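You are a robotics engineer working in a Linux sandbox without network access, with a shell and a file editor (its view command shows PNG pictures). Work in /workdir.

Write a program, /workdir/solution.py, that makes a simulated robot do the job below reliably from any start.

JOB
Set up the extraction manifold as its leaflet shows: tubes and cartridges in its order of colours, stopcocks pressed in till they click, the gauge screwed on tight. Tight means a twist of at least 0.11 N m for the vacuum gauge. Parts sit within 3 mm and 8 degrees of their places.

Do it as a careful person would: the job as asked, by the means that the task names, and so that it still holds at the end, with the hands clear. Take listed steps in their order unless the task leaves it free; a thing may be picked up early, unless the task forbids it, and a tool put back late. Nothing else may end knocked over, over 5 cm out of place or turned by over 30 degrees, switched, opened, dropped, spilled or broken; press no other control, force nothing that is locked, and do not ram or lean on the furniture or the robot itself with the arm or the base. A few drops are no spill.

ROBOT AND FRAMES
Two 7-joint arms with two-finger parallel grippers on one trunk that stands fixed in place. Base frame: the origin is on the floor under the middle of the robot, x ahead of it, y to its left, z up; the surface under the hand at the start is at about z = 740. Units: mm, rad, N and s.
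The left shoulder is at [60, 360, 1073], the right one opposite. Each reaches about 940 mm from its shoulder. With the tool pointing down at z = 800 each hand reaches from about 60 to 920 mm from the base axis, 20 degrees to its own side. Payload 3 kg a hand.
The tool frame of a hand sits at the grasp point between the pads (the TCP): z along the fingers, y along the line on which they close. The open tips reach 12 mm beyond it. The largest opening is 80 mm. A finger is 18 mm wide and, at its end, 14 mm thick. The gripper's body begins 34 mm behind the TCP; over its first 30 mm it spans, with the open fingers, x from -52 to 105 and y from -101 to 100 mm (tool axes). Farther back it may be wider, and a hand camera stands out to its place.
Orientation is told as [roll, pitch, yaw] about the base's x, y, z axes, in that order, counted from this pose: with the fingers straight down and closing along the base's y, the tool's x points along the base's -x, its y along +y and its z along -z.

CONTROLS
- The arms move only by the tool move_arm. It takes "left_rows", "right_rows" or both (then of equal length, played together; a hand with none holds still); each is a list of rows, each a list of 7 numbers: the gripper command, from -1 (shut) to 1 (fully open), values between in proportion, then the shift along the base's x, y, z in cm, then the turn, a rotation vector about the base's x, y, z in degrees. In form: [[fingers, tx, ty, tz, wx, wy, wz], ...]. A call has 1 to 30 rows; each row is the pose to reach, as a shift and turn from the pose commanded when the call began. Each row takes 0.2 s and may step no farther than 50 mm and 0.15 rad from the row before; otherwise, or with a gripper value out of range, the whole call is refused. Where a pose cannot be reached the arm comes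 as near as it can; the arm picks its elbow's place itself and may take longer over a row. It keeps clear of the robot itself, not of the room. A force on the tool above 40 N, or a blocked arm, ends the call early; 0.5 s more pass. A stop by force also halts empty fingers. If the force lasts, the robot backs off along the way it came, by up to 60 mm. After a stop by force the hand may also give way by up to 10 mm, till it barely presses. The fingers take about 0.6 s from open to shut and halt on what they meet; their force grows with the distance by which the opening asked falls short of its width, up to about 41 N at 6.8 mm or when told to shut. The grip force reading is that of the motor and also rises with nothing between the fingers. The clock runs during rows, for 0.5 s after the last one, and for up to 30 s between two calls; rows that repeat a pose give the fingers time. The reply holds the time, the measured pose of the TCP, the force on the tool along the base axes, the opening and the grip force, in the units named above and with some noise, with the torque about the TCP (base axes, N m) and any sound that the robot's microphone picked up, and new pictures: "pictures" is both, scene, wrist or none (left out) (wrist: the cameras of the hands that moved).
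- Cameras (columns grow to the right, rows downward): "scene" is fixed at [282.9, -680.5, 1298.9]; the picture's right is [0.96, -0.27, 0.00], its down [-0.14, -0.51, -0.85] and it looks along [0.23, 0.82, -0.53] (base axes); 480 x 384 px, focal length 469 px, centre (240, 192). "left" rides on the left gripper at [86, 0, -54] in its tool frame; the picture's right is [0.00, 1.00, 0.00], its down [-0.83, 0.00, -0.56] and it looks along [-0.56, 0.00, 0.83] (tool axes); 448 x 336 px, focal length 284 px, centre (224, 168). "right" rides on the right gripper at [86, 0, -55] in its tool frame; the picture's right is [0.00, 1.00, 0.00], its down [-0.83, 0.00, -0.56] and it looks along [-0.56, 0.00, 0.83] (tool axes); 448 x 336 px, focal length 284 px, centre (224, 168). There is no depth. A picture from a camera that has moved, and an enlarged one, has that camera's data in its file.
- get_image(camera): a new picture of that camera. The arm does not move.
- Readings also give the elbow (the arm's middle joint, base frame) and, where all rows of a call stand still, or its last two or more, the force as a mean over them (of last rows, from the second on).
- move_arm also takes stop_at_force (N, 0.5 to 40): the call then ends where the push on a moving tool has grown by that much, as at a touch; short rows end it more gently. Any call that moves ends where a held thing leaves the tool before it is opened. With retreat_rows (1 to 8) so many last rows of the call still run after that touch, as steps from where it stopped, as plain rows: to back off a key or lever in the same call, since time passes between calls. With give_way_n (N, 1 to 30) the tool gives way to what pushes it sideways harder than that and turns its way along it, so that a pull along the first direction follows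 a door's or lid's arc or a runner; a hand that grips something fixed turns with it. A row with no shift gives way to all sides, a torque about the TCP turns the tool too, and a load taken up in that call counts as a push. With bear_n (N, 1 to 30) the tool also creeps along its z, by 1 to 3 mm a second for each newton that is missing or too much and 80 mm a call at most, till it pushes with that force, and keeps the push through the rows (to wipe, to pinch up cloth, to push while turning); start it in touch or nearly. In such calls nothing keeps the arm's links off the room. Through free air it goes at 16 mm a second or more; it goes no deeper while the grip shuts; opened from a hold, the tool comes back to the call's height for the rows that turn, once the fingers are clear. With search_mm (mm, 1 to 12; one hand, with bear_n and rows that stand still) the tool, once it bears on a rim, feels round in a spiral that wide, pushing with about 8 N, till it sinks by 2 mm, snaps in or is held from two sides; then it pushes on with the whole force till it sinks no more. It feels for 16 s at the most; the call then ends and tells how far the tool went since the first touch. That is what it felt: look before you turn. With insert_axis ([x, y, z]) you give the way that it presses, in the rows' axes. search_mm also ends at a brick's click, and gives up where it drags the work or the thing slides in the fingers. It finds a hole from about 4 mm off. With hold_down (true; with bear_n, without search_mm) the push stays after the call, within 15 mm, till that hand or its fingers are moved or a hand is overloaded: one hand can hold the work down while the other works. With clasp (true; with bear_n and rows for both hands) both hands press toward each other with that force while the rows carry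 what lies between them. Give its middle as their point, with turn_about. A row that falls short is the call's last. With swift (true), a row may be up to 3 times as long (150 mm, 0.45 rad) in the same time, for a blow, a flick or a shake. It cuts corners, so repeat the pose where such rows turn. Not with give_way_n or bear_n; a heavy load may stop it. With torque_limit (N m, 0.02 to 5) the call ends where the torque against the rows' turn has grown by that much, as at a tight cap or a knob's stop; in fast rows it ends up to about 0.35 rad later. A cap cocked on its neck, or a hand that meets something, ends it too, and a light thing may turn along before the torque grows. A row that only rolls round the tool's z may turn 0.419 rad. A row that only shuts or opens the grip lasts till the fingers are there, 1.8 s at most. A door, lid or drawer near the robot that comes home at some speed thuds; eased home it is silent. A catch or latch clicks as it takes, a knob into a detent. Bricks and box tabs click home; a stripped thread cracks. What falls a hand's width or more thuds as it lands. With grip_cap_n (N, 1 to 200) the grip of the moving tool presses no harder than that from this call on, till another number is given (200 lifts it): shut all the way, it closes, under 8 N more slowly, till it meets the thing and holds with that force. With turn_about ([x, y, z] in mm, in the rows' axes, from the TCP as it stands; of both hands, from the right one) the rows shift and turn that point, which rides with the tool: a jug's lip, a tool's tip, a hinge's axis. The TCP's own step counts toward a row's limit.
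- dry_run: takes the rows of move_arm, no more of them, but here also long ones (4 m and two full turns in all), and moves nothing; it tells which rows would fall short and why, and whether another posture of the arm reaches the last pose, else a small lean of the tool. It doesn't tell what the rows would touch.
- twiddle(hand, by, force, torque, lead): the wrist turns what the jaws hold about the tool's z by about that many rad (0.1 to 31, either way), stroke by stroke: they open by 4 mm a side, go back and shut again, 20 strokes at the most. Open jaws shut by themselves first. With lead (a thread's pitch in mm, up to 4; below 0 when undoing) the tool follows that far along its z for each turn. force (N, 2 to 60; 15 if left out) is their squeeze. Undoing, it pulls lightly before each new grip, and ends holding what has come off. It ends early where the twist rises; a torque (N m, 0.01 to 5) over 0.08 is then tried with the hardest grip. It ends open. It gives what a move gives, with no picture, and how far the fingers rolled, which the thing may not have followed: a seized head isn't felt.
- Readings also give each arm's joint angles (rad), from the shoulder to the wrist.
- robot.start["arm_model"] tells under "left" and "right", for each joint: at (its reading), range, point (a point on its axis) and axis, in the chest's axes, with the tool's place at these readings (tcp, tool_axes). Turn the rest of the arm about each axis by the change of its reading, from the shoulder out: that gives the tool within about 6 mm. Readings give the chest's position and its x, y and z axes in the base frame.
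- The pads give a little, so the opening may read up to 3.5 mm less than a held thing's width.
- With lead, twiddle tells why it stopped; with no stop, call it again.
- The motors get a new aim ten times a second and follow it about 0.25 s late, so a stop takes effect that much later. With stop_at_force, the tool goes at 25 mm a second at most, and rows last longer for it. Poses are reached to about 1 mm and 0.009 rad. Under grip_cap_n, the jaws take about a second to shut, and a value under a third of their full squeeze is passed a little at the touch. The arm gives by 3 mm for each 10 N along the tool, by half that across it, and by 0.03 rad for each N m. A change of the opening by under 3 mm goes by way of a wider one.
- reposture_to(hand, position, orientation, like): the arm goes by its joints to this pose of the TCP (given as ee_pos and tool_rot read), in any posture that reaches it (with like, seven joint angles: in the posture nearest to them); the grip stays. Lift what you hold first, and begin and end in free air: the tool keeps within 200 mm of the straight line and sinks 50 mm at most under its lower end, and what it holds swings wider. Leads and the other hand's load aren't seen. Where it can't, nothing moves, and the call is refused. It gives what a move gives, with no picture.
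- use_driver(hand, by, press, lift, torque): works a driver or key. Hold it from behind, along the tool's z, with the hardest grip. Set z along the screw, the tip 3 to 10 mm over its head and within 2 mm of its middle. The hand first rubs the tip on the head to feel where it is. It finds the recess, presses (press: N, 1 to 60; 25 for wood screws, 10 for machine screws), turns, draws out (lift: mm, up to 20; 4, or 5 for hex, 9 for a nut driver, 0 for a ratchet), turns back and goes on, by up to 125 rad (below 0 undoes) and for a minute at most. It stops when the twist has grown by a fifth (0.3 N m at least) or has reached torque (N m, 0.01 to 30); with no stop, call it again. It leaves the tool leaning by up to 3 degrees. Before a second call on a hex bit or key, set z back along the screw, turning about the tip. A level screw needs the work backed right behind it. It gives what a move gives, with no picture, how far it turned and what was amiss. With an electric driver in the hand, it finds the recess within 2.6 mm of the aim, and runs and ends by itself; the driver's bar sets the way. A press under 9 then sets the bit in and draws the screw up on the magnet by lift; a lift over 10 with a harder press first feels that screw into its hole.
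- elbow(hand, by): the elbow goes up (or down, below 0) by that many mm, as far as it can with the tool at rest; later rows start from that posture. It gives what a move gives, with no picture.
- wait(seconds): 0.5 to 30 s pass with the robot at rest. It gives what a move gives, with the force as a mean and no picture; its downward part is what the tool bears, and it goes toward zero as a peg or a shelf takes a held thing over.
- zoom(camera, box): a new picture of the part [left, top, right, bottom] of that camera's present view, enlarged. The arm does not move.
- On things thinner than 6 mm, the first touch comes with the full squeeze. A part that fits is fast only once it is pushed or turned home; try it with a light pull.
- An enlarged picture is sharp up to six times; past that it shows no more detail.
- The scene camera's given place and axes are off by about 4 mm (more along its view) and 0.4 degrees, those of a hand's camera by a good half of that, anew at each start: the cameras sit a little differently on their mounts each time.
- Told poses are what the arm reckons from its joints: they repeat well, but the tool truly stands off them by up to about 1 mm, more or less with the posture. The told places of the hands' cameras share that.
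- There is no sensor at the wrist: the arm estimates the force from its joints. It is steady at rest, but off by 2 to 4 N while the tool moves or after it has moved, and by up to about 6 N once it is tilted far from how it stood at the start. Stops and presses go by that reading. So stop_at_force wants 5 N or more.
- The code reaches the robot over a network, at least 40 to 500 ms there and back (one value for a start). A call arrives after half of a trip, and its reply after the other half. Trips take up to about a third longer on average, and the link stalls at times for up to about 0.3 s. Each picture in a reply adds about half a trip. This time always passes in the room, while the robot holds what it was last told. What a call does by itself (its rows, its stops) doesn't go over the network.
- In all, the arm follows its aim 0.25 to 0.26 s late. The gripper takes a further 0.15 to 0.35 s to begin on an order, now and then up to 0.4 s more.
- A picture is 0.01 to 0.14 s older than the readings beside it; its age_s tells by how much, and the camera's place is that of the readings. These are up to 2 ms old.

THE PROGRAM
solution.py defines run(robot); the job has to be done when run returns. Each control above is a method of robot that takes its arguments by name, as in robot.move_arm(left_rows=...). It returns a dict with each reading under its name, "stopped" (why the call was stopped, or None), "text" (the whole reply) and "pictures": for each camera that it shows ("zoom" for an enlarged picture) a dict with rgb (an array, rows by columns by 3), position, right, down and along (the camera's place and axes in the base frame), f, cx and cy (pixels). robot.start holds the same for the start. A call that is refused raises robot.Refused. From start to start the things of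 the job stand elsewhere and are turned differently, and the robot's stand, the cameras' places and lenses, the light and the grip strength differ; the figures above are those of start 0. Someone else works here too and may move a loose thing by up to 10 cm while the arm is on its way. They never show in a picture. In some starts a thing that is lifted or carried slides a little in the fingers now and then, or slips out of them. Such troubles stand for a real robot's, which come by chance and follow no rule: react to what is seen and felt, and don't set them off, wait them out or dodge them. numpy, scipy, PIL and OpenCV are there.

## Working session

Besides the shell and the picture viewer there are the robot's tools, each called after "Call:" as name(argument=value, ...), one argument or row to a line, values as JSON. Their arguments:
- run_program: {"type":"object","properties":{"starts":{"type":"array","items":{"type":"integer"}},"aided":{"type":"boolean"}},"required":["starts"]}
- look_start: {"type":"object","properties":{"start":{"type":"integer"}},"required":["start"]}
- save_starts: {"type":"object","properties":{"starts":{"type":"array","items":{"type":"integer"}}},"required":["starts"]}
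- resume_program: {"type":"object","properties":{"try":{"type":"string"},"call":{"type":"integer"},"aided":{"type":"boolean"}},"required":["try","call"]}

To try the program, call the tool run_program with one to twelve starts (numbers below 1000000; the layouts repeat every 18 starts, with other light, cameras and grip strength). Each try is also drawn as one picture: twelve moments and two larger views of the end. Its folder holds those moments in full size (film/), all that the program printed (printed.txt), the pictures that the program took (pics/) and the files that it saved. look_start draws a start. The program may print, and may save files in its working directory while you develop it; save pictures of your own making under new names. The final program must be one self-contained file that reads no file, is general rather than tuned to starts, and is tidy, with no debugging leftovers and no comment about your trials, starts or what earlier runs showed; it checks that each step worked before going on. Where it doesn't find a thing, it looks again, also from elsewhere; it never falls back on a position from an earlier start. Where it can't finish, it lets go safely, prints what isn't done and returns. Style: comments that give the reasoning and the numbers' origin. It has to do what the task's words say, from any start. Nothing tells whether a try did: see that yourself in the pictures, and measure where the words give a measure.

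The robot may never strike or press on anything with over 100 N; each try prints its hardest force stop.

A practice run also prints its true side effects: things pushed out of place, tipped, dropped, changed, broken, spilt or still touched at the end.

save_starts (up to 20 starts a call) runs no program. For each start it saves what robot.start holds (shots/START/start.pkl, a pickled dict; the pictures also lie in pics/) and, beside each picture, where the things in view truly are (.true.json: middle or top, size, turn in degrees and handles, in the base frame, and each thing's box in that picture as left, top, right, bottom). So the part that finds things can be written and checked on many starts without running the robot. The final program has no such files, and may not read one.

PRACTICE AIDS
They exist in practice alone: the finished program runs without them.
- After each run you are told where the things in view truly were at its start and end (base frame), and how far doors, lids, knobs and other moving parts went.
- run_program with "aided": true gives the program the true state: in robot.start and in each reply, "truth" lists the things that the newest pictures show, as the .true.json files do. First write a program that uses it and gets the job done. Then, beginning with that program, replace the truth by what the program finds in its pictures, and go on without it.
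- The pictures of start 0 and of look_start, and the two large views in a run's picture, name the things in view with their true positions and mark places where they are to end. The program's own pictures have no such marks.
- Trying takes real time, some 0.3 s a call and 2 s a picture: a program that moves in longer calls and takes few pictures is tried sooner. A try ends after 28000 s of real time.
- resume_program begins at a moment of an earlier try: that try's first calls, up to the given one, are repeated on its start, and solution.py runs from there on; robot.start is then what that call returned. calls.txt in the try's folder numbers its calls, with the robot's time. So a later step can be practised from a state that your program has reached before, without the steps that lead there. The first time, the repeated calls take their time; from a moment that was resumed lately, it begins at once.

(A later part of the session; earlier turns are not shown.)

```bash
cd /workdir && ls && cat build.sh && cat devlog.py && wc -l src/*.py && cat src/a_geometry.py
```

```text
build.sh
dev.py
devlog.py
meas.py
mont.py
pics
runs
shots
solution.py
src
src_old
start0
tmp
x1.py
x10.py
x11.py
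x12.py
x13.py
x2.py
x3.py
x4.py
x5.py
x6.py
x7.py
x8.py
x9.py
xlib.py
#!/bin/bash
# build.sh [experiment.py]: concatenates the modules (and an experiment) into solution.py
cd /workdir
if [ -n "$1" ]; then cat src/*.py devlog.py "$1" > solution.py; else cat src/*.py > solution.py; fi
python -c "import ast;ast.parse(open('solution.py').read())" && wc -l solution.py


# ---- development only ----
import pickle as _pickle
np.set_printoptions(suppress=True, precision=2, linewidth=200)
def keep(name, *things): _pickle.dump(things, open(name + '.pkl', 'wb'))
def vdump(v): return dict(rgb=v.rgb, f=v.f, cx=v.centre[0], cy=v.centre[1], camera=v.camera, clear=v.clear)
def extra(r): return [l for l in r['text'].split('\n') if l and not l.startswith(('left', 'right', 'chest', 'time'))]
def say(a, what=''):
    print(f"[{a.reply.get('time')}] {what} {a.name} p{a.tool[:3,3].round(1)} z{a.tool[:3,2].round(2)} F{a.force} gap {a.gap} gf {a.reply[a.name+'_grasp_force']} M{a.reply[a.name+'_moment']} {[l[:110] for l in extra(a.reply)]}")
def tr(robot,*names):
    r=robot.get_image(camera='scene')
    print('   truth',[(t['name'][:9],t['centre'],t['yaw'],t['tilt']) for t in r['truth'] if any(n in t['name'] for n in names)])
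  166 src/a_geometry.py
  274 src/b_fitting.py
  189 src/c_things.py
  178 src/d_arm.py
  205 src/e_bench.py
  186 src/f_hands.py
 1198 total
import itertools

import cv2
import numpy as np
from scipy.ndimage import maximum_filter1d
from scipy.spatial.transform import Rotation

# --------------------------------------------------------------------------------------------------
# Geometry. A pose is a 4 x 4 matrix; lengths are in mm, angles in degrees unless a name says rad.
# --------------------------------------------------------------------------------------------------

X, Y, Z = np.eye(3)
DOWN = np.diag([-1.0, 1.0, -1.0])       # the tool's axes when roll, pitch and yaw read zero


def unit(v):
    v = np.asarray(v, float)
    return v / np.maximum(np.linalg.norm(v, axis=-1, keepdims=True), 1e-12)


def about(axis, degrees):
    return Rotation.from_rotvec(unit(axis) * np.radians(degrees)).as_matrix()


def rotvec(R):
    return Rotation.from_matrix(R).as_rotvec()


def pose(p=(0, 0, 0), R=None):
    T = np.eye(4)
    T[:3, 3] = p
    if R is not None:
        T[:3, :3] = R
    return T


def inverse(T):
    return pose(-T[:3, :3].T @ T[:3, 3], T[:3, :3].T)


def carry(T, points):
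    return np.asarray(points, float) @ T[:3, :3].T + T[:3, 3]


def shifted(T, shift):
    return pose(T[:3, 3] + shift, T[:3, :3])


def axes(z, x):
    """Right-handed axes with this z, and with x as near to the given one as can be."""
    z = unit(z)
    y = unit(np.cross(z, x))
    return np.column_stack([np.cross(y, z), y, z])


def heading(v):
    return np.degrees(np.arctan2(v[1], v[0]))


def angle(a, b):
    return np.degrees(np.arccos(np.clip(unit(a) @ unit(b), -1, 1)))


def wrapped(degrees, period=360):
    return (degrees + period / 2) % period - period / 2


class Solid:
    """A box, or (if round) a cylinder along its own z."""

    def __init__(self, T, half, round_=False):
        self.T, self.half, self.round = T, np.asarray(half, float), round_

    def at(self, T):
        return Solid(T @ self.T, self.half, self.round)

    def distance(self, points):
        """Signed distance of the points from the surface."""
        q = np.abs((points - self.T[:3, 3]) @ self.T[:3, :3])
        if self.round:
            d = np.stack([np.hypot(q[..., 0], q[..., 1]) - self.half[0], q[..., 2] - self.half[2]], -1)
        else:
            d = q - self.half
        return np.sqrt((np.maximum(d, 0) ** 2).sum(-1)) + np.minimum(d.max(-1), 0)

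    def grown(self, margin):
        return Solid(self.T, np.maximum(self.half + margin, 0.01), self.round)

    def span(self, starts, ways):
        """At which multiples of their ways lines enter and leave the solid; a miss leaves first."""
        o, d = (starts - self.T[:3, 3]) @ self.T[:3, :3], ways @ self.T[:3, :3]
        d = np.where(np.abs(d) < 1e-6, 1e-6, d)
        a, b = (-self.half - o) / d, (self.half - o) / d
        enter, leave = np.minimum(a, b).max(-1), np.maximum(a, b).min(-1)
        if self.round:
            dd, od, oo = ((u[..., :2] * v[..., :2]).sum(-1) for u, v in ((d, d), (o, d), (o, o)))
            root = np.sqrt(np.maximum(od ** 2 - dd * (oo - self.half[0] ** 2), 0))
            enter, leave = np.maximum(enter, (-od - root) / dd), np.minimum(leave, (-od + root) / dd)
        return enter, leave

    def hides(self, eye, points):
        enter, leave = self.span(eye, points - eye)
        return (enter < leave) & (enter < 1) & (leave > 0)

    def skin(self, step):
        """Points on the surface, at most `step` apart."""
        ticks = [np.linspace(-h, h, int(np.ceil(2 * h / step)) + 1) for h in self.half]
        if self.round:
            r = self.half[0]
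            t = np.linspace(0, 2 * np.pi, max(8, int(np.ceil(2 * np.pi * r / step))), endpoint=False)
            points = [(r * np.cos(a), r * np.sin(a), z) for a in t for z in ticks[2]]
            points += [(0, 0, -self.half[2]), (0, 0, self.half[2])]
        else:
            points = np.array(list(itertools.product(*ticks)))
            points = points[(np.abs(points) > self.half - 1e-6).any(1)]
        return carry(self.T, points)


def box(x, y, z):
    """The box that spans these three ranges."""
    spans = np.array([x, y, z], float)
    return Solid(pose(spans.mean(1)), np.abs(spans[:, 1] - spans[:, 0]) / 2)


def rod(start, end, radius):
    start, end = np.asarray(start, float), np.asarray(end, float)
    way = unit(end - start)
    R = axes(way, X if abs(way[0]) < 0.9 else Y)
    return Solid(pose((start + end) / 2, R), (radius, radius, np.linalg.norm(end - start) / 2), True)


def riding(poses, points):
    """The same points carried by each of the poses: poses by points by 3."""
    return points @ poses[:, :3, :3].transpose(0, 2, 1) + poses[:, None, :3, 3]


class Relief:
    """How high the solids stand over each square mm of the table.

    The hand comes down on things from straight above, so whatever is over the relief is also free
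    all the way up.
    """
    CORNER, SIZE = np.array([0, -1000]), np.array([1200, 2000])

    def __init__(self, solids, floor):
        self.heights = np.full(self.SIZE, floor, np.float32)
        for solid in solids:
            corners = carry(solid.T, solid.half * list(itertools.product((-1, 1), repeat=3)))
            (x0, y0), (x1, y1) = self.cells(corners.min(0)), self.cells(corners.max(0)) + 1
            grid = np.moveaxis(np.mgrid[x0:x1, y0:y1, :1], 0, -1)[:, :, 0] + (*self.CORNER + 0.5, 0)
            enter, leave = solid.span(grid, Z)
            patch = self.heights[x0:x1, y0:y1]
            np.maximum(patch, np.where(enter < leave, leave, floor), out=patch)

    def cells(self, points):
        return np.clip((points[..., :2] - self.CORNER).astype(int), 0, self.SIZE - 1)

    def under(self, points):
        cells = self.cells(points)
        return self.heights[cells[..., 0], cells[..., 1]]

    def rise(self, poses, points):
        """How far each pose would have to rise for the points that ride on it to be clear."""
        poses = np.reshape(poses, (-1, 4, 4))
        lots = (riding(poses[k:k + 200], points) for k in range(0, len(poses), 200))
        return np.concatenate([np.zeros(0)] + [(self.under(lot) - lot[..., 2]).max(1) for lot in lots])
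```

```bash
cd /workdir && cat src/b_fitting.py src/c_things.py
```

```text
# --------------------------------------------------------------------------------------------------
# Pictures, and fitting a shape's outline to them
# --------------------------------------------------------------------------------------------------

# What changes across an edge, as weights on (brightness, red against green, yellow against blue)
# for the inner side against the outer one. ANY takes a change of whatever kind.
BRIGHT, DARK, ANY = (1, 0, 0), (-1, 0, 0), (0, 0, 0)


def sample(image, pixels):
    """The image at these (column, row) places; pixel centres lie at halves."""
    if not pixels.size:
        return np.zeros(pixels.shape[:-1] + image.shape[2:], image.dtype)
    where = np.ascontiguousarray(np.clip(pixels, -9, 1e4).reshape(-1, pixels.shape[-2], 2) - 0.5, np.float32)
    values = cv2.remap(image, where, None, cv2.INTER_LINEAR, borderMode=cv2.BORDER_REPLICATE)
    return values.reshape(pixels.shape[:-1] + image.shape[2:])


def tones(rgb):
    """Brightness and two colour differences of white-balanced pixels (white is 1).

    The differences are divided by the brightness, so that shade does not change them; the 0.15
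    keeps the grain of dark pixels from counting as colour.
    """
    r, g, b = np.moveaxis(rgb, -1, 0)
    light = (r + g + b) / 3
    return np.stack([light, (r - g) / (light + 0.15), ((r + g) / 2 - b) / (light + 0.15)], -1)


def contrast(fall, change):
    """How strongly these falls of the tones show the expected change."""
    fall = fall * np.float32((1.0, 0.8, 0.8))           # the colour differences are the grainier
    return np.where(change.any(-1), (fall * np.float32(change)).sum(-1), np.sqrt((fall * fall).sum(-1)))


class View:
    """A picture with its camera's pose (axes: right, down, along), less what the fingers cover."""

    def __init__(self, picture, camera, white, covers=()):
        self.rgb, self.camera, self.eye = picture['rgb'], camera, camera[:3, 3]
        self.f, self.centre = picture['f'], np.array([picture['cx'], picture['cy']])
        self.tones = tones(cv2.GaussianBlur(self.rgb.astype(np.float32), (0, 0), 0.8) / np.float32(white))
        self.clear = np.zeros(self.rgb.shape[:2], np.uint8)
        self.clear[4:-4, 4:-4] = 1
        for solid in covers:
            corners = np.clip(self.pixels(solid.skin(1000)), -2e4, 2e4).astype(np.int32)
            cv2.fillConvexPoly(self.clear, cv2.convexHull(corners), 0)

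    def depth(self, points):
        return (points - self.eye) @ self.camera[:3, 2]

    def pixels(self, points):
        q = (np.asarray(points, float) - self.eye) @ self.camera[:3, :3]
        return self.centre + self.f * q[..., :2] / np.maximum(q[..., 2:], 1e-3)

    def point(self, pixels, height):
        """Where the pixels' lines of sight come down to that height."""
        sight = (np.asarray(pixels) - self.centre) / self.f @ self.camera[:3, :2].T + self.camera[:3, 2]
        return self.eye + sight * (height - self.eye[2]) / np.minimum(sight[..., 2:], -1e-3)

    def shows(self, points, screens=()):
        """Which points are in the picture, and hidden neither by the fingers nor by the screens."""
        points = np.asarray(points, float)
        seen = sample(self.clear, self.pixels(points)) > 0
        for solid in screens:
            if seen.any():
                seen[seen] = ~solid.hides(self.eye, points[seen])
        return seen

    def at(self, points):
        return sample(self.tones, self.pixels(points))

    def across(self, points, tangents, inward):
        """The directions in the picture along edges, and across them from the inside out."""
        start = self.pixels(points)
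        along = unit(self.pixels(points + 0.1 * tangents) - start)
        normal = along[:, ::-1] * (1, -1)
        side = (normal * (self.pixels(points + 0.1 * inward) - start)).sum(1, keepdims=True)
        return along, np.where(side > 0, -normal, normal)


class Shape:
    """A thing's solids, and those of its edges that show well in a picture."""

    def __init__(self):
        self.solids, self.marks, self.boxes, self.barrels = [], [], [], []

    def line(self, start, end, inward, change, face=(0, 0, 0), step=2.0):
        """A straight edge; if it lies on a face, that face's normal tells from where it is seen."""
        start, end = np.asarray(start, float), np.asarray(end, float)
        n = max(3, int(np.linalg.norm(end - start) / step))
        for t in (np.arange(n) + 0.5) / n:
            self.marks.append([start + t * (end - start), unit(end - start), inward, change, face])

    def polygon(self, corners, change, face=Z, step=2.0):
        """The sides of a convex patch on a face."""
        corners = np.asarray(corners, float)
        for start, end in zip(corners, np.roll(corners, -1, 0)):
            inward = unit(np.cross(face, end - start))
            self.line(start, end, inward * np.sign(inward @ (corners.mean(0) - start)), change, face, step)

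    def circle(self, centre, radius, change, count=24):
        """A circle on a face that looks along z."""
        for t in np.arange(count) * 2 * np.pi / count:
            out = np.array([np.cos(t), np.sin(t), 0])
            self.marks.append([centre + radius * out, np.cross(Z, out), -out, change, Z])

    def band(self, z, radius, inward, change, count=32):
        """The border of a band of colour round a barrel; `inward` is +1 if the band lies above it."""
        for t in np.arange(count) * 2 * np.pi / count:
            out = np.array([np.cos(t), np.sin(t), 0])
            self.marks.append([z * Z + radius * out, np.cross(Z, out), inward * Z, change, out])

    def block(self, solid, change, bevel=0.0, step=2.0):
        self.solids.append(solid)
        self.boxes.append((solid, change, bevel, step))

    def barrel(self, low, high, radius, change, ends=(True, True), step=1.5):
        """A cylinder along z; `ends` tells whether its low and its high rim belong to its outline."""
        self.solids.append(rod(low * Z, high * Z, radius))
        self.barrels.append((low, high, radius, change, ends, step))

    def outline(self, eye):
        """Points, tangents, inward directions and changes of the edges that are seen from the eye."""
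        parts = []

        def add(points, tangents, inward, change):
            parts.append(np.stack(np.broadcast_arrays(points, tangents, inward, np.array(change, float)), 1))

        if self.marks:
            marks = np.array(self.marks, float)
            facing = (unit(eye - marks[:, 0]) * marks[:, 4]).sum(1)
            parts.append(marks[(facing > 0.25) | ~marks[:, 4].any(1), :4])
        for solid, change, bevel, step in self.boxes:
            R, half, e = solid.T[:3, :3], solid.half, carry(inverse(solid.T), eye)
            for k, s, t in itertools.product(range(3), (-1, 1), (-1, 1)):
                i, j = (k + 1) % 3, (k + 2) % 3
                if (s * e[i] > half[i]) != (t * e[j] > half[j]):        # one face shows, one does not
                    along, corner = np.eye(3)[k], np.zeros(3)
                    corner[i], corner[j] = s * (half[i] - bevel), t * (half[j] - bevel)
                    out = unit(np.cross(along, e - corner))
                    out *= np.sign(out @ corner)
                    reach = half[k] - bevel - 0.5
                    ticks = np.linspace(-reach, reach, max(3, int(2 * reach / step)))[:, None]
                    add(carry(solid.T, corner + bevel * out + ticks * along), R @ along, -R @ out, change)
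        for low, high, radius, change, ends, step in self.barrels:
            off = np.hypot(eye[0], eye[1])
            if off > 1.2 * radius:
                ticks = np.linspace(low + 0.7, high - 0.7, max(3, int((high - low) / step)))[:, None]
                for side in (-1, 1):
                    t = np.arctan2(eye[1], eye[0]) + side * np.arccos(radius / off)
                    out = np.array([np.cos(t), np.sin(t), 0])
                    add(radius * out + ticks * Z, Z, -out, change)
            t = np.linspace(0, 2 * np.pi, max(12, int(2 * np.pi * radius / step * 1.3)), endpoint=False)
            out = np.column_stack([np.cos(t), np.sin(t), 0 * t])
            for z, sign, used in ((low, -1, ends[0]), (high, 1, ends[1])):
                rim = radius * out + z * Z
                sight = unit(eye - rim)
                wall = (sight * out).sum(1)
                keep = ((wall > 0) != (sign * sight[:, 2] > 0)) & (np.abs(wall) > 0.12) & used
                add(rim[keep], np.cross(Z, out[keep]), -out[keep] - sign * Z, change)
        edges = np.concatenate(parts)
        for solid in self.solids:
            edges = edges[~solid.grown(-0.35).hides(eye, edges[:, 0])]      # shrunk, to spare its own outline
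        return edges


class Trace:
    """The steps in a picture that lie across a shape's edges, within `reach` mm of each edge point."""

    def __init__(self, shape, T, view, reach, screens=()):
        edges = shape.outline(carry(inverse(T), view.eye))
        edges = edges[view.shows(carry(T, edges[:, 0]), screens)]
        self.view, self.local = view, edges[:, 0]
        if not len(edges):
            return
        points, R = carry(T, self.local), T[:3, :3]
        self.start, self.scale = view.pixels(points), view.depth(points) / view.f       # mm a pixel
        along, self.normal = view.across(points, edges[:, 1] @ R.T, edges[:, 2] @ R.T)
        half = int(np.clip(reach / np.median(self.scale), 3, 70)) + 2
        steps = np.arange(-half, half + 1.0)
        ray = self.start[:, None] + steps[:, None] * self.normal[:, None]
        profile = sum(sample(view.tones, ray + k * along[:, None]) for k in (-2, -1, 0, 1, 2)) / 5
        strength = contrast(profile[:, :-2] - profile[:, 2:], edges[:, None, 3])
        before, here, after = strength[:, :-2], strength[:, 1:-1], strength[:, 2:]
        bend = np.minimum(before - 2 * here + after, -1e-6)
        self.offset = (steps[2:-2] + np.clip((before - after) / (2 * bend), -0.5, 0.5)) * self.scale[:, None]
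        # A step of a twentieth of white counts half: grain stays well below it.
        self.weight = np.where((here >= before) & (here > after) & (here > 0),
                               here ** 2 / (here ** 2 + 0.05 ** 2), 0)

    def moved(self, points):
        """How far these places of the edge points lie from where they were traced, across the edge."""
        return ((self.view.pixels(points) - self.start) * self.normal).sum(-1) * self.scale

    def pull(self, moved, width):
        """For each point, how far off the likeliest step is, and how much it counts."""
        gap = self.offset - moved[:, None]
        width = np.maximum(width, 0.7 * self.scale)[:, None]
        w = self.weight * np.exp(-0.5 * (gap / width) ** 2)
        total = w.sum(1)
        return (w * gap).sum(1) / (total + 1e-9), total / (total + 0.3), w.max(1)


def nudged(T, step, pivot):
    """The pose shifted by step[:3] and turned about the pivot by the rotation vector step[3:] (deg)."""
    R = Rotation.from_rotvec(np.radians(step[3:])).as_matrix()
    return pose(pivot + R @ (T[:3, 3] - pivot) + step[:3], R @ T[:3, :3])


def fit(shape, guess, views, reach, spread, basis=np.eye(3), screens=(), pivot=(0, 0, 0), rounds=3):
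    """The pose near the guess at which the shape's edges lie on steps in the pictures.

    `spread` tells how far the guess may be off along and about the columns of `basis`, turning about
    the shape's point `pivot`. Each edge point is drawn to the steps near it, and "near" shrinks from
    `reach` to a fifth of a mm. Returns the pose and the share of edge points that found a step.
    """
    frame_ = np.kron(np.eye(2), basis) * np.asarray(spread, float)
    pivot = carry(guess, pivot)
    T, state, share = guess, np.zeros(6), 0.0
    for round_ in range(rounds):
        near = max(reach / 2.5 ** round_, 0.6)
        traces = [t for t in (Trace(shape, T, v, near, screens) for v in views) if len(t.local)]
        if sum(len(t.local) for t in traces) < 8:
            return T, 0.0
        for width in np.geomspace(near / 2, max(near / 8, 0.2), 7):
            probes = [nudged(guess, frame_ @ (state + 1e-3 * e), pivot) for e in np.eye(6)]
            normal, drive, found = np.eye(6), -state, []
            for trace in traces:
                moved = trace.moved(carry(T, trace.local))
                slope = np.array([trace.moved(carry(P, trace.local)) - moved for P in probes]).T / 1e-3
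                gap, weight, best = trace.pull(moved, width)
                # Neighbouring points share their errors, so each counts as if it were 0.5 mm off.
                weight = weight / (0.5 ** 2 + trace.scale ** 2)
                normal, drive = normal + (slope.T * weight) @ slope, drive + slope.T @ (weight * gap)
                found.append(best)
            state = state + np.linalg.solve(normal, drive)
            T = nudged(guess, frame_ @ state, pivot)
        share = float(np.concatenate(found).mean())
    return T, share


def search(shape, guesses, views, span, step, count=1):
    """The best few of the guesses, each shifted over a level grid, as (score, pose).

    The score, up to 1, tells how many of the shape's edge points have the right change of tone
    between one step inside and one step outside of them.
    """
    ticks = [np.arange(-(s // step), s // step + 1) * step for s in np.broadcast_to(span, 2)]
    shifts = np.stack(np.meshgrid(*ticks, [0]), -1).reshape(-1, 3)

    def scores(T, places, most):
        total, seen = np.zeros(len(places)), np.full(len(places), 1e-9)
        for view in views:
            edges = shape.outline(carry(inverse(T), view.eye))
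            edges = edges[np.linspace(0, len(edges) - 1, most).astype(int)]
            points = carry(T, edges[:, 0])
            normal = view.across(points, edges[:, 1] @ T[:3, :3].T, edges[:, 2] @ T[:3, :3].T)[1]
            normal *= np.maximum(0.8 * step * view.f / view.depth(points), 1.2)[:, None]
            pixels = view.pixels(places[:, None] + points)
            fall = contrast(sample(view.tones, pixels - normal) - sample(view.tones, pixels + normal), edges[:, 3])
            clear = sample(view.clear, pixels)
            total += (clear * fall / (np.abs(fall) + 0.1)).mean(1)
            seen += clear.mean(1)
        return total / np.maximum(seen, 0.8)

    found = []
    for T in guesses:
        # A first pass with few edge points leaves only the promising places for the full count.
        places = shifts[np.argsort(-scores(T, shifts, 40))[:150]] if len(shifts) > 300 else shifts
        score = scores(T, places, 160)
        found += [(score[k], shifted(T, places[k])) for k in np.argsort(-score)[:count]]
    return sorted(found, key=lambda hit: -hit[0])[:count]


# --------------------------------------------------------------------------------------------------
# The kit's parts, as measured in enlarged pictures. Each stands upright on its own origin; the long
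# ones lie along y, with the tank's front toward -x and its valve toward -y.
# --------------------------------------------------------------------------------------------------

TABLE = 740.0                           # as told
TRAY_DEPTH, RIM_HEIGHT = 6.0, 3.0       # the tray's floor over the table, and its rim over the floor
TANK_TOP = 133.0
PLACES = (69.0, 29.0, -29.0, -69.0)     # y of the carrier's holes and the lid's ports, left to right
RACK_PLACES = [np.array([60.0, -261.0 + y, 0.0]) for y in (63, 21, -21, -63)]       # tubes on the tray
COLOURS = {'red': (0, 1, 0), 'yellow': (0, 0, 1), 'green': (0, -1, 0), 'blue': (0, 0, -1)}     # as changes


def rectangle(x, y, z):
    return [(x[0], y[0], z), (x[1], y[0], z), (x[1], y[1], z), (x[0], y[1], z)]


def make_tray():
    """The tray with its three racks; the origin is on its floor where the tank stands."""
    shape = Shape()
    x, y = (-205, 115), (-358, 342)
    shape.polygon(rectangle(x, y, RIM_HEIGHT / 2), DARK, step=12)
    shape.solids.append(box(x, y, (-TRAY_DEPTH, 0)))
    for k, inward in ((0, 5), (1, -5)):
        shape.solids.append(box((x[k], x[k] + inward), y, (0, RIM_HEIGHT)))
        shape.solids.append(box(x, (y[k], y[k] + inward), (0, RIM_HEIGHT)))
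    for middle, half_x, half_y, top in ((60, 16, 79, 26), (-35, 16, 79, 30), (-125, 10, 73, 11)):
        shape.block(box((middle - half_x, middle + half_x), (-261 - half_y, -261 + half_y), (0, top)), BRIGHT, 1, 6)
    for place in RACK_PLACES:
        shape.circle(np.array([-35, place[1], 30]), 8.7, DARK, 10)
    return shape


def make_tank():
    shape = Shape()
    glass = (0.3, -1, 0)                # a little lighter and greener than what lies behind it
    shape.boxes.append((box((-44, 44), (-98, 98), (2.5, TANK_TOP)), glass, 1.5, 3))
    for x, y in itertools.product((-30, 30), (-80, 80)):
        shape.circle(np.array([x, y, 2.5]), 8, DARK, 16)
    shape.block(box((-11, 11), (-156, -130), (48, 71.5)), COLOURS['yellow'], 1.5)
    return shape


# Glass hides nothing, so the tank's bulk is kept apart from its shape: body, valve, pipe and spout.
TANK_BULK = [box((-44, 44), (-98, 98), (0, TANK_TOP)), box((-11, 11), (-156, -130), (48, 71.5)),
             rod((0, -143, 70), (0, -143, 82), 5), rod((0, -130, 60), (0, -98, 60), 6),
             rod((0, -143, 60), (38, -143, 60), 5)]


def make_lid():
    shape = Shape()
    shape.block(box((-44, 44), (-98, 98), (5, 17.5)), BRIGHT, 1, 4)
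    shape.solids += [box((-37, 37), (-91, 91), (0, 5)), box((-21, 21), (-7, 7), (17.5, 43))]
    for y in PLACES:
        shape.circle(np.array([0, y, 16.8]), 2.6, DARK, 10)
    return shape


def make_carrier():
    shape = Shape()
    shape.block(box((-20, 20), (-88, 88), (50, 56)), BRIGHT, 1, 4)
    shape.block(box((-34, 34), (-88, 88), (0, 3.4)), BRIGHT, 0.5, 4)
    shape.solids += [box((-7, 7), (-7, 7), (3.4, 112))]
    for y in PLACES:
        shape.circle(np.array([0, y, 56]), 8.9, DARK, 20)
    return shape


def make_gauge():
    shape = Shape()
    shape.solids += [rod(11 * Z, 32 * Z, 20), rod(0 * Z, 11 * Z, 9)]
    shape.circle(32 * Z, 17.5, BRIGHT, 48)
    return shape


def make_tube(colour):
    shape = Shape()
    shape.barrel(54, 96, 8.1, COLOURS[colour])
    shape.solids.append(rod(0 * Z, 100 * Z, 8))
    return shape


def make_stopcock():
    """The origin is at the shoulder over the tip, and the handle points along x."""
    shape = Shape()
    shape.barrel(0, 25, 7, COLOURS['yellow'], step=1)
    shape.barrel(-8.6, 0, 2.2, COLOURS['yellow'], (True, False), 1)
    shape.block(box((5, 16.8), (-2.3, 2.3), (3.1, 9.9)), (-0.3, -1, -0.3), 0.5, 0.6)
    return shape


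def make_cartridge(colour):
    """The origin is at the shoulder over the tip."""
    shape = Shape()
    shape.barrel(19.5, 61.2, 7.85, COLOURS[colour], (False, False))
    shape.band(19.5, 7.85, 1, COLOURS[colour])
    shape.band(61.2, 7.85, -1, COLOURS[colour])
    shape.barrel(0, 19.5, 7.8, ANY, (True, False))
    shape.barrel(65.5, 67.5, 10.5, ANY)
    shape.barrel(-8.3, 0, 2.2, ANY, (True, False), 1)
    shape.solids.append(rod(61.2 * Z, 65.5 * Z, 7.8))
    return shape


def on_board(u, v):
    """A point of the leaflet, u to the right of its middle and v up its 30 degree slope."""
    u, v = np.broadcast_arrays(u, v)
    return np.stack([0.5 * v, -u, 3 + 0.866 * v], -1)


def make_leaflet():
    """The origin is on the table under the middle of the board's foot. It is known by its dark prints."""
    shape, face = Shape(), np.array([-0.866, 0, 0.5])
    tank = np.array([(-192, 200), (-192, 236), (-180, 248), (-125, 235), (-125, 199), (-137, 187.5)])
    for corners in (tank, tank + (100.5, 0), tank + (201, 0), [(-195, 277), (124, 277), (124, 296), (-195, 296)],
                    [(8, 15), (147, 15), (147, 77), (8, 77)],
                    [(-138, 27), (-138, 58), (-128, 66), (-78, 57), (-78, 27), (-88, 17)]):
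        shape.polygon(on_board(*np.transpose(corners)), DARK, face, 8)
    shape.solids.append(Solid(pose(on_board(0, 151) - 4 * face, axes(on_board(0, 1) - 3 * Z, face)), (3, 212, 153)))
    shape.solids.append(box((20, 160), (-150, 150), (0, 30)))       # its foot plate
    return shape


TRAY, TANK, LID, CARRIER, GAUGE, STOPCOCK, LEAFLET = (
    make_tray(), make_tank(), make_lid(), make_carrier(), make_gauge(), make_stopcock(), make_leaflet())
TUBES = {colour: make_tube(colour) for colour in COLOURS}
CARTRIDGES = {colour: make_cartridge(colour) for colour in COLOURS}


# How each colour leans on the two colour differences of `tones`.
HUES = {'red': unit((1, 0.5)), 'yellow': unit((0.3, 1)), 'green': unit((-1, 0.15)), 'blue': unit((-0.3, -1)),
        'teal': unit((-1, -0.55))}


def hue(tone, name):
    """How strongly these tones have that colour; nothing if they are over 25 degrees off it."""
    along = tone[..., 1:] @ HUES[name]
    return np.where(along > 0.9 * np.linalg.norm(tone[..., 1:], axis=-1), along, 0)


def colour_of(tone):
    """The label colour that these samples show, or None. Labels measure 0.5 to 1, greys under 0.1."""
    amounts = {name: hue(tone, name).mean() for name in COLOURS}
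    best = max(amounts, key=amounts.get)
    return best if amounts[best] > 0.12 else None


def spots(view, kind, height, screens):
    """Places at about this height that have the colour of a cartridge's label or of a stopcock."""
    tone = view.tones.copy()
    scale = np.linalg.norm(view.point(view.centre, height) - view.eye) / view.f         # mm a pixel
    if kind == 'stopcock':
        # Its teal handle is small and its beige body pale, so both are taken against their surroundings.
        small = cv2.resize(np.clip(128 + 255 * tone, 0, 255).astype(np.uint8), None, fx=scale / 4, fy=scale / 4)
        tone -= (cv2.resize(cv2.medianBlur(small, 17), tone.shape[1::-1]) - np.float32(128)) / 255
        beige = hue(tone, 'yellow')
        amount, least = 2 * hue(tone, 'teal') + np.where(beige < 0.3, beige, 0), 0.06
    else:
        amount, least = hue(tone, kind), 0.2
    amount = cv2.GaussianBlur((amount * view.clear).astype(np.float32), (0, 0), 5 / scale)
    peaks = (amount > least) & (amount >= cv2.dilate(amount, np.ones((int(22 / scale) | 1,) * 2)))
    pixels = np.argwhere(peaks)[np.argsort(-amount[peaks]), ::-1] + 0.5
    points = view.point(pixels, height)
    return points[view.shows(points, screens)]


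def middle_of(shape):
    """A lying part's middle, on its axis."""
    return 12.0 * Z if shape is STOPCOCK else 36.0 * Z


def lying_poses(shape, place):
    """The ways in which a stopcock or a cartridge may lie on level ground at this place.

    A stopcock rolls till its handle touches, 16 degrees under the level, on either side; a
    cartridge's flange lifts its top by 2.3 degrees.
    """
    rolls, slope, height = ((74, -74), 0.0, 7.0) if shape is STOPCOCK else ((0,), 2.3, 9.2)
    for yaw, roll in itertools.product(range(0, 360, 10), rolls):
        R = about(Z, yaw) @ about(Y, 90 - slope) @ about(Z, roll)
        yield pose(place + height * Z - R @ middle_of(shape), R)


def fit_lying(shape, guess, views, reach, screens, level=True):
    """Fits a lying part. Unless it lies on level ground, its height and slope are left free too."""
    spread = (4, 4, 0.5, 5, 1, 6) if level else (4, 4, 3, 20, 10, 6)
    return fit(shape, guess, views, reach, spread, axes(Z, guess[:3, 2]), screens, middle_of(shape))
```

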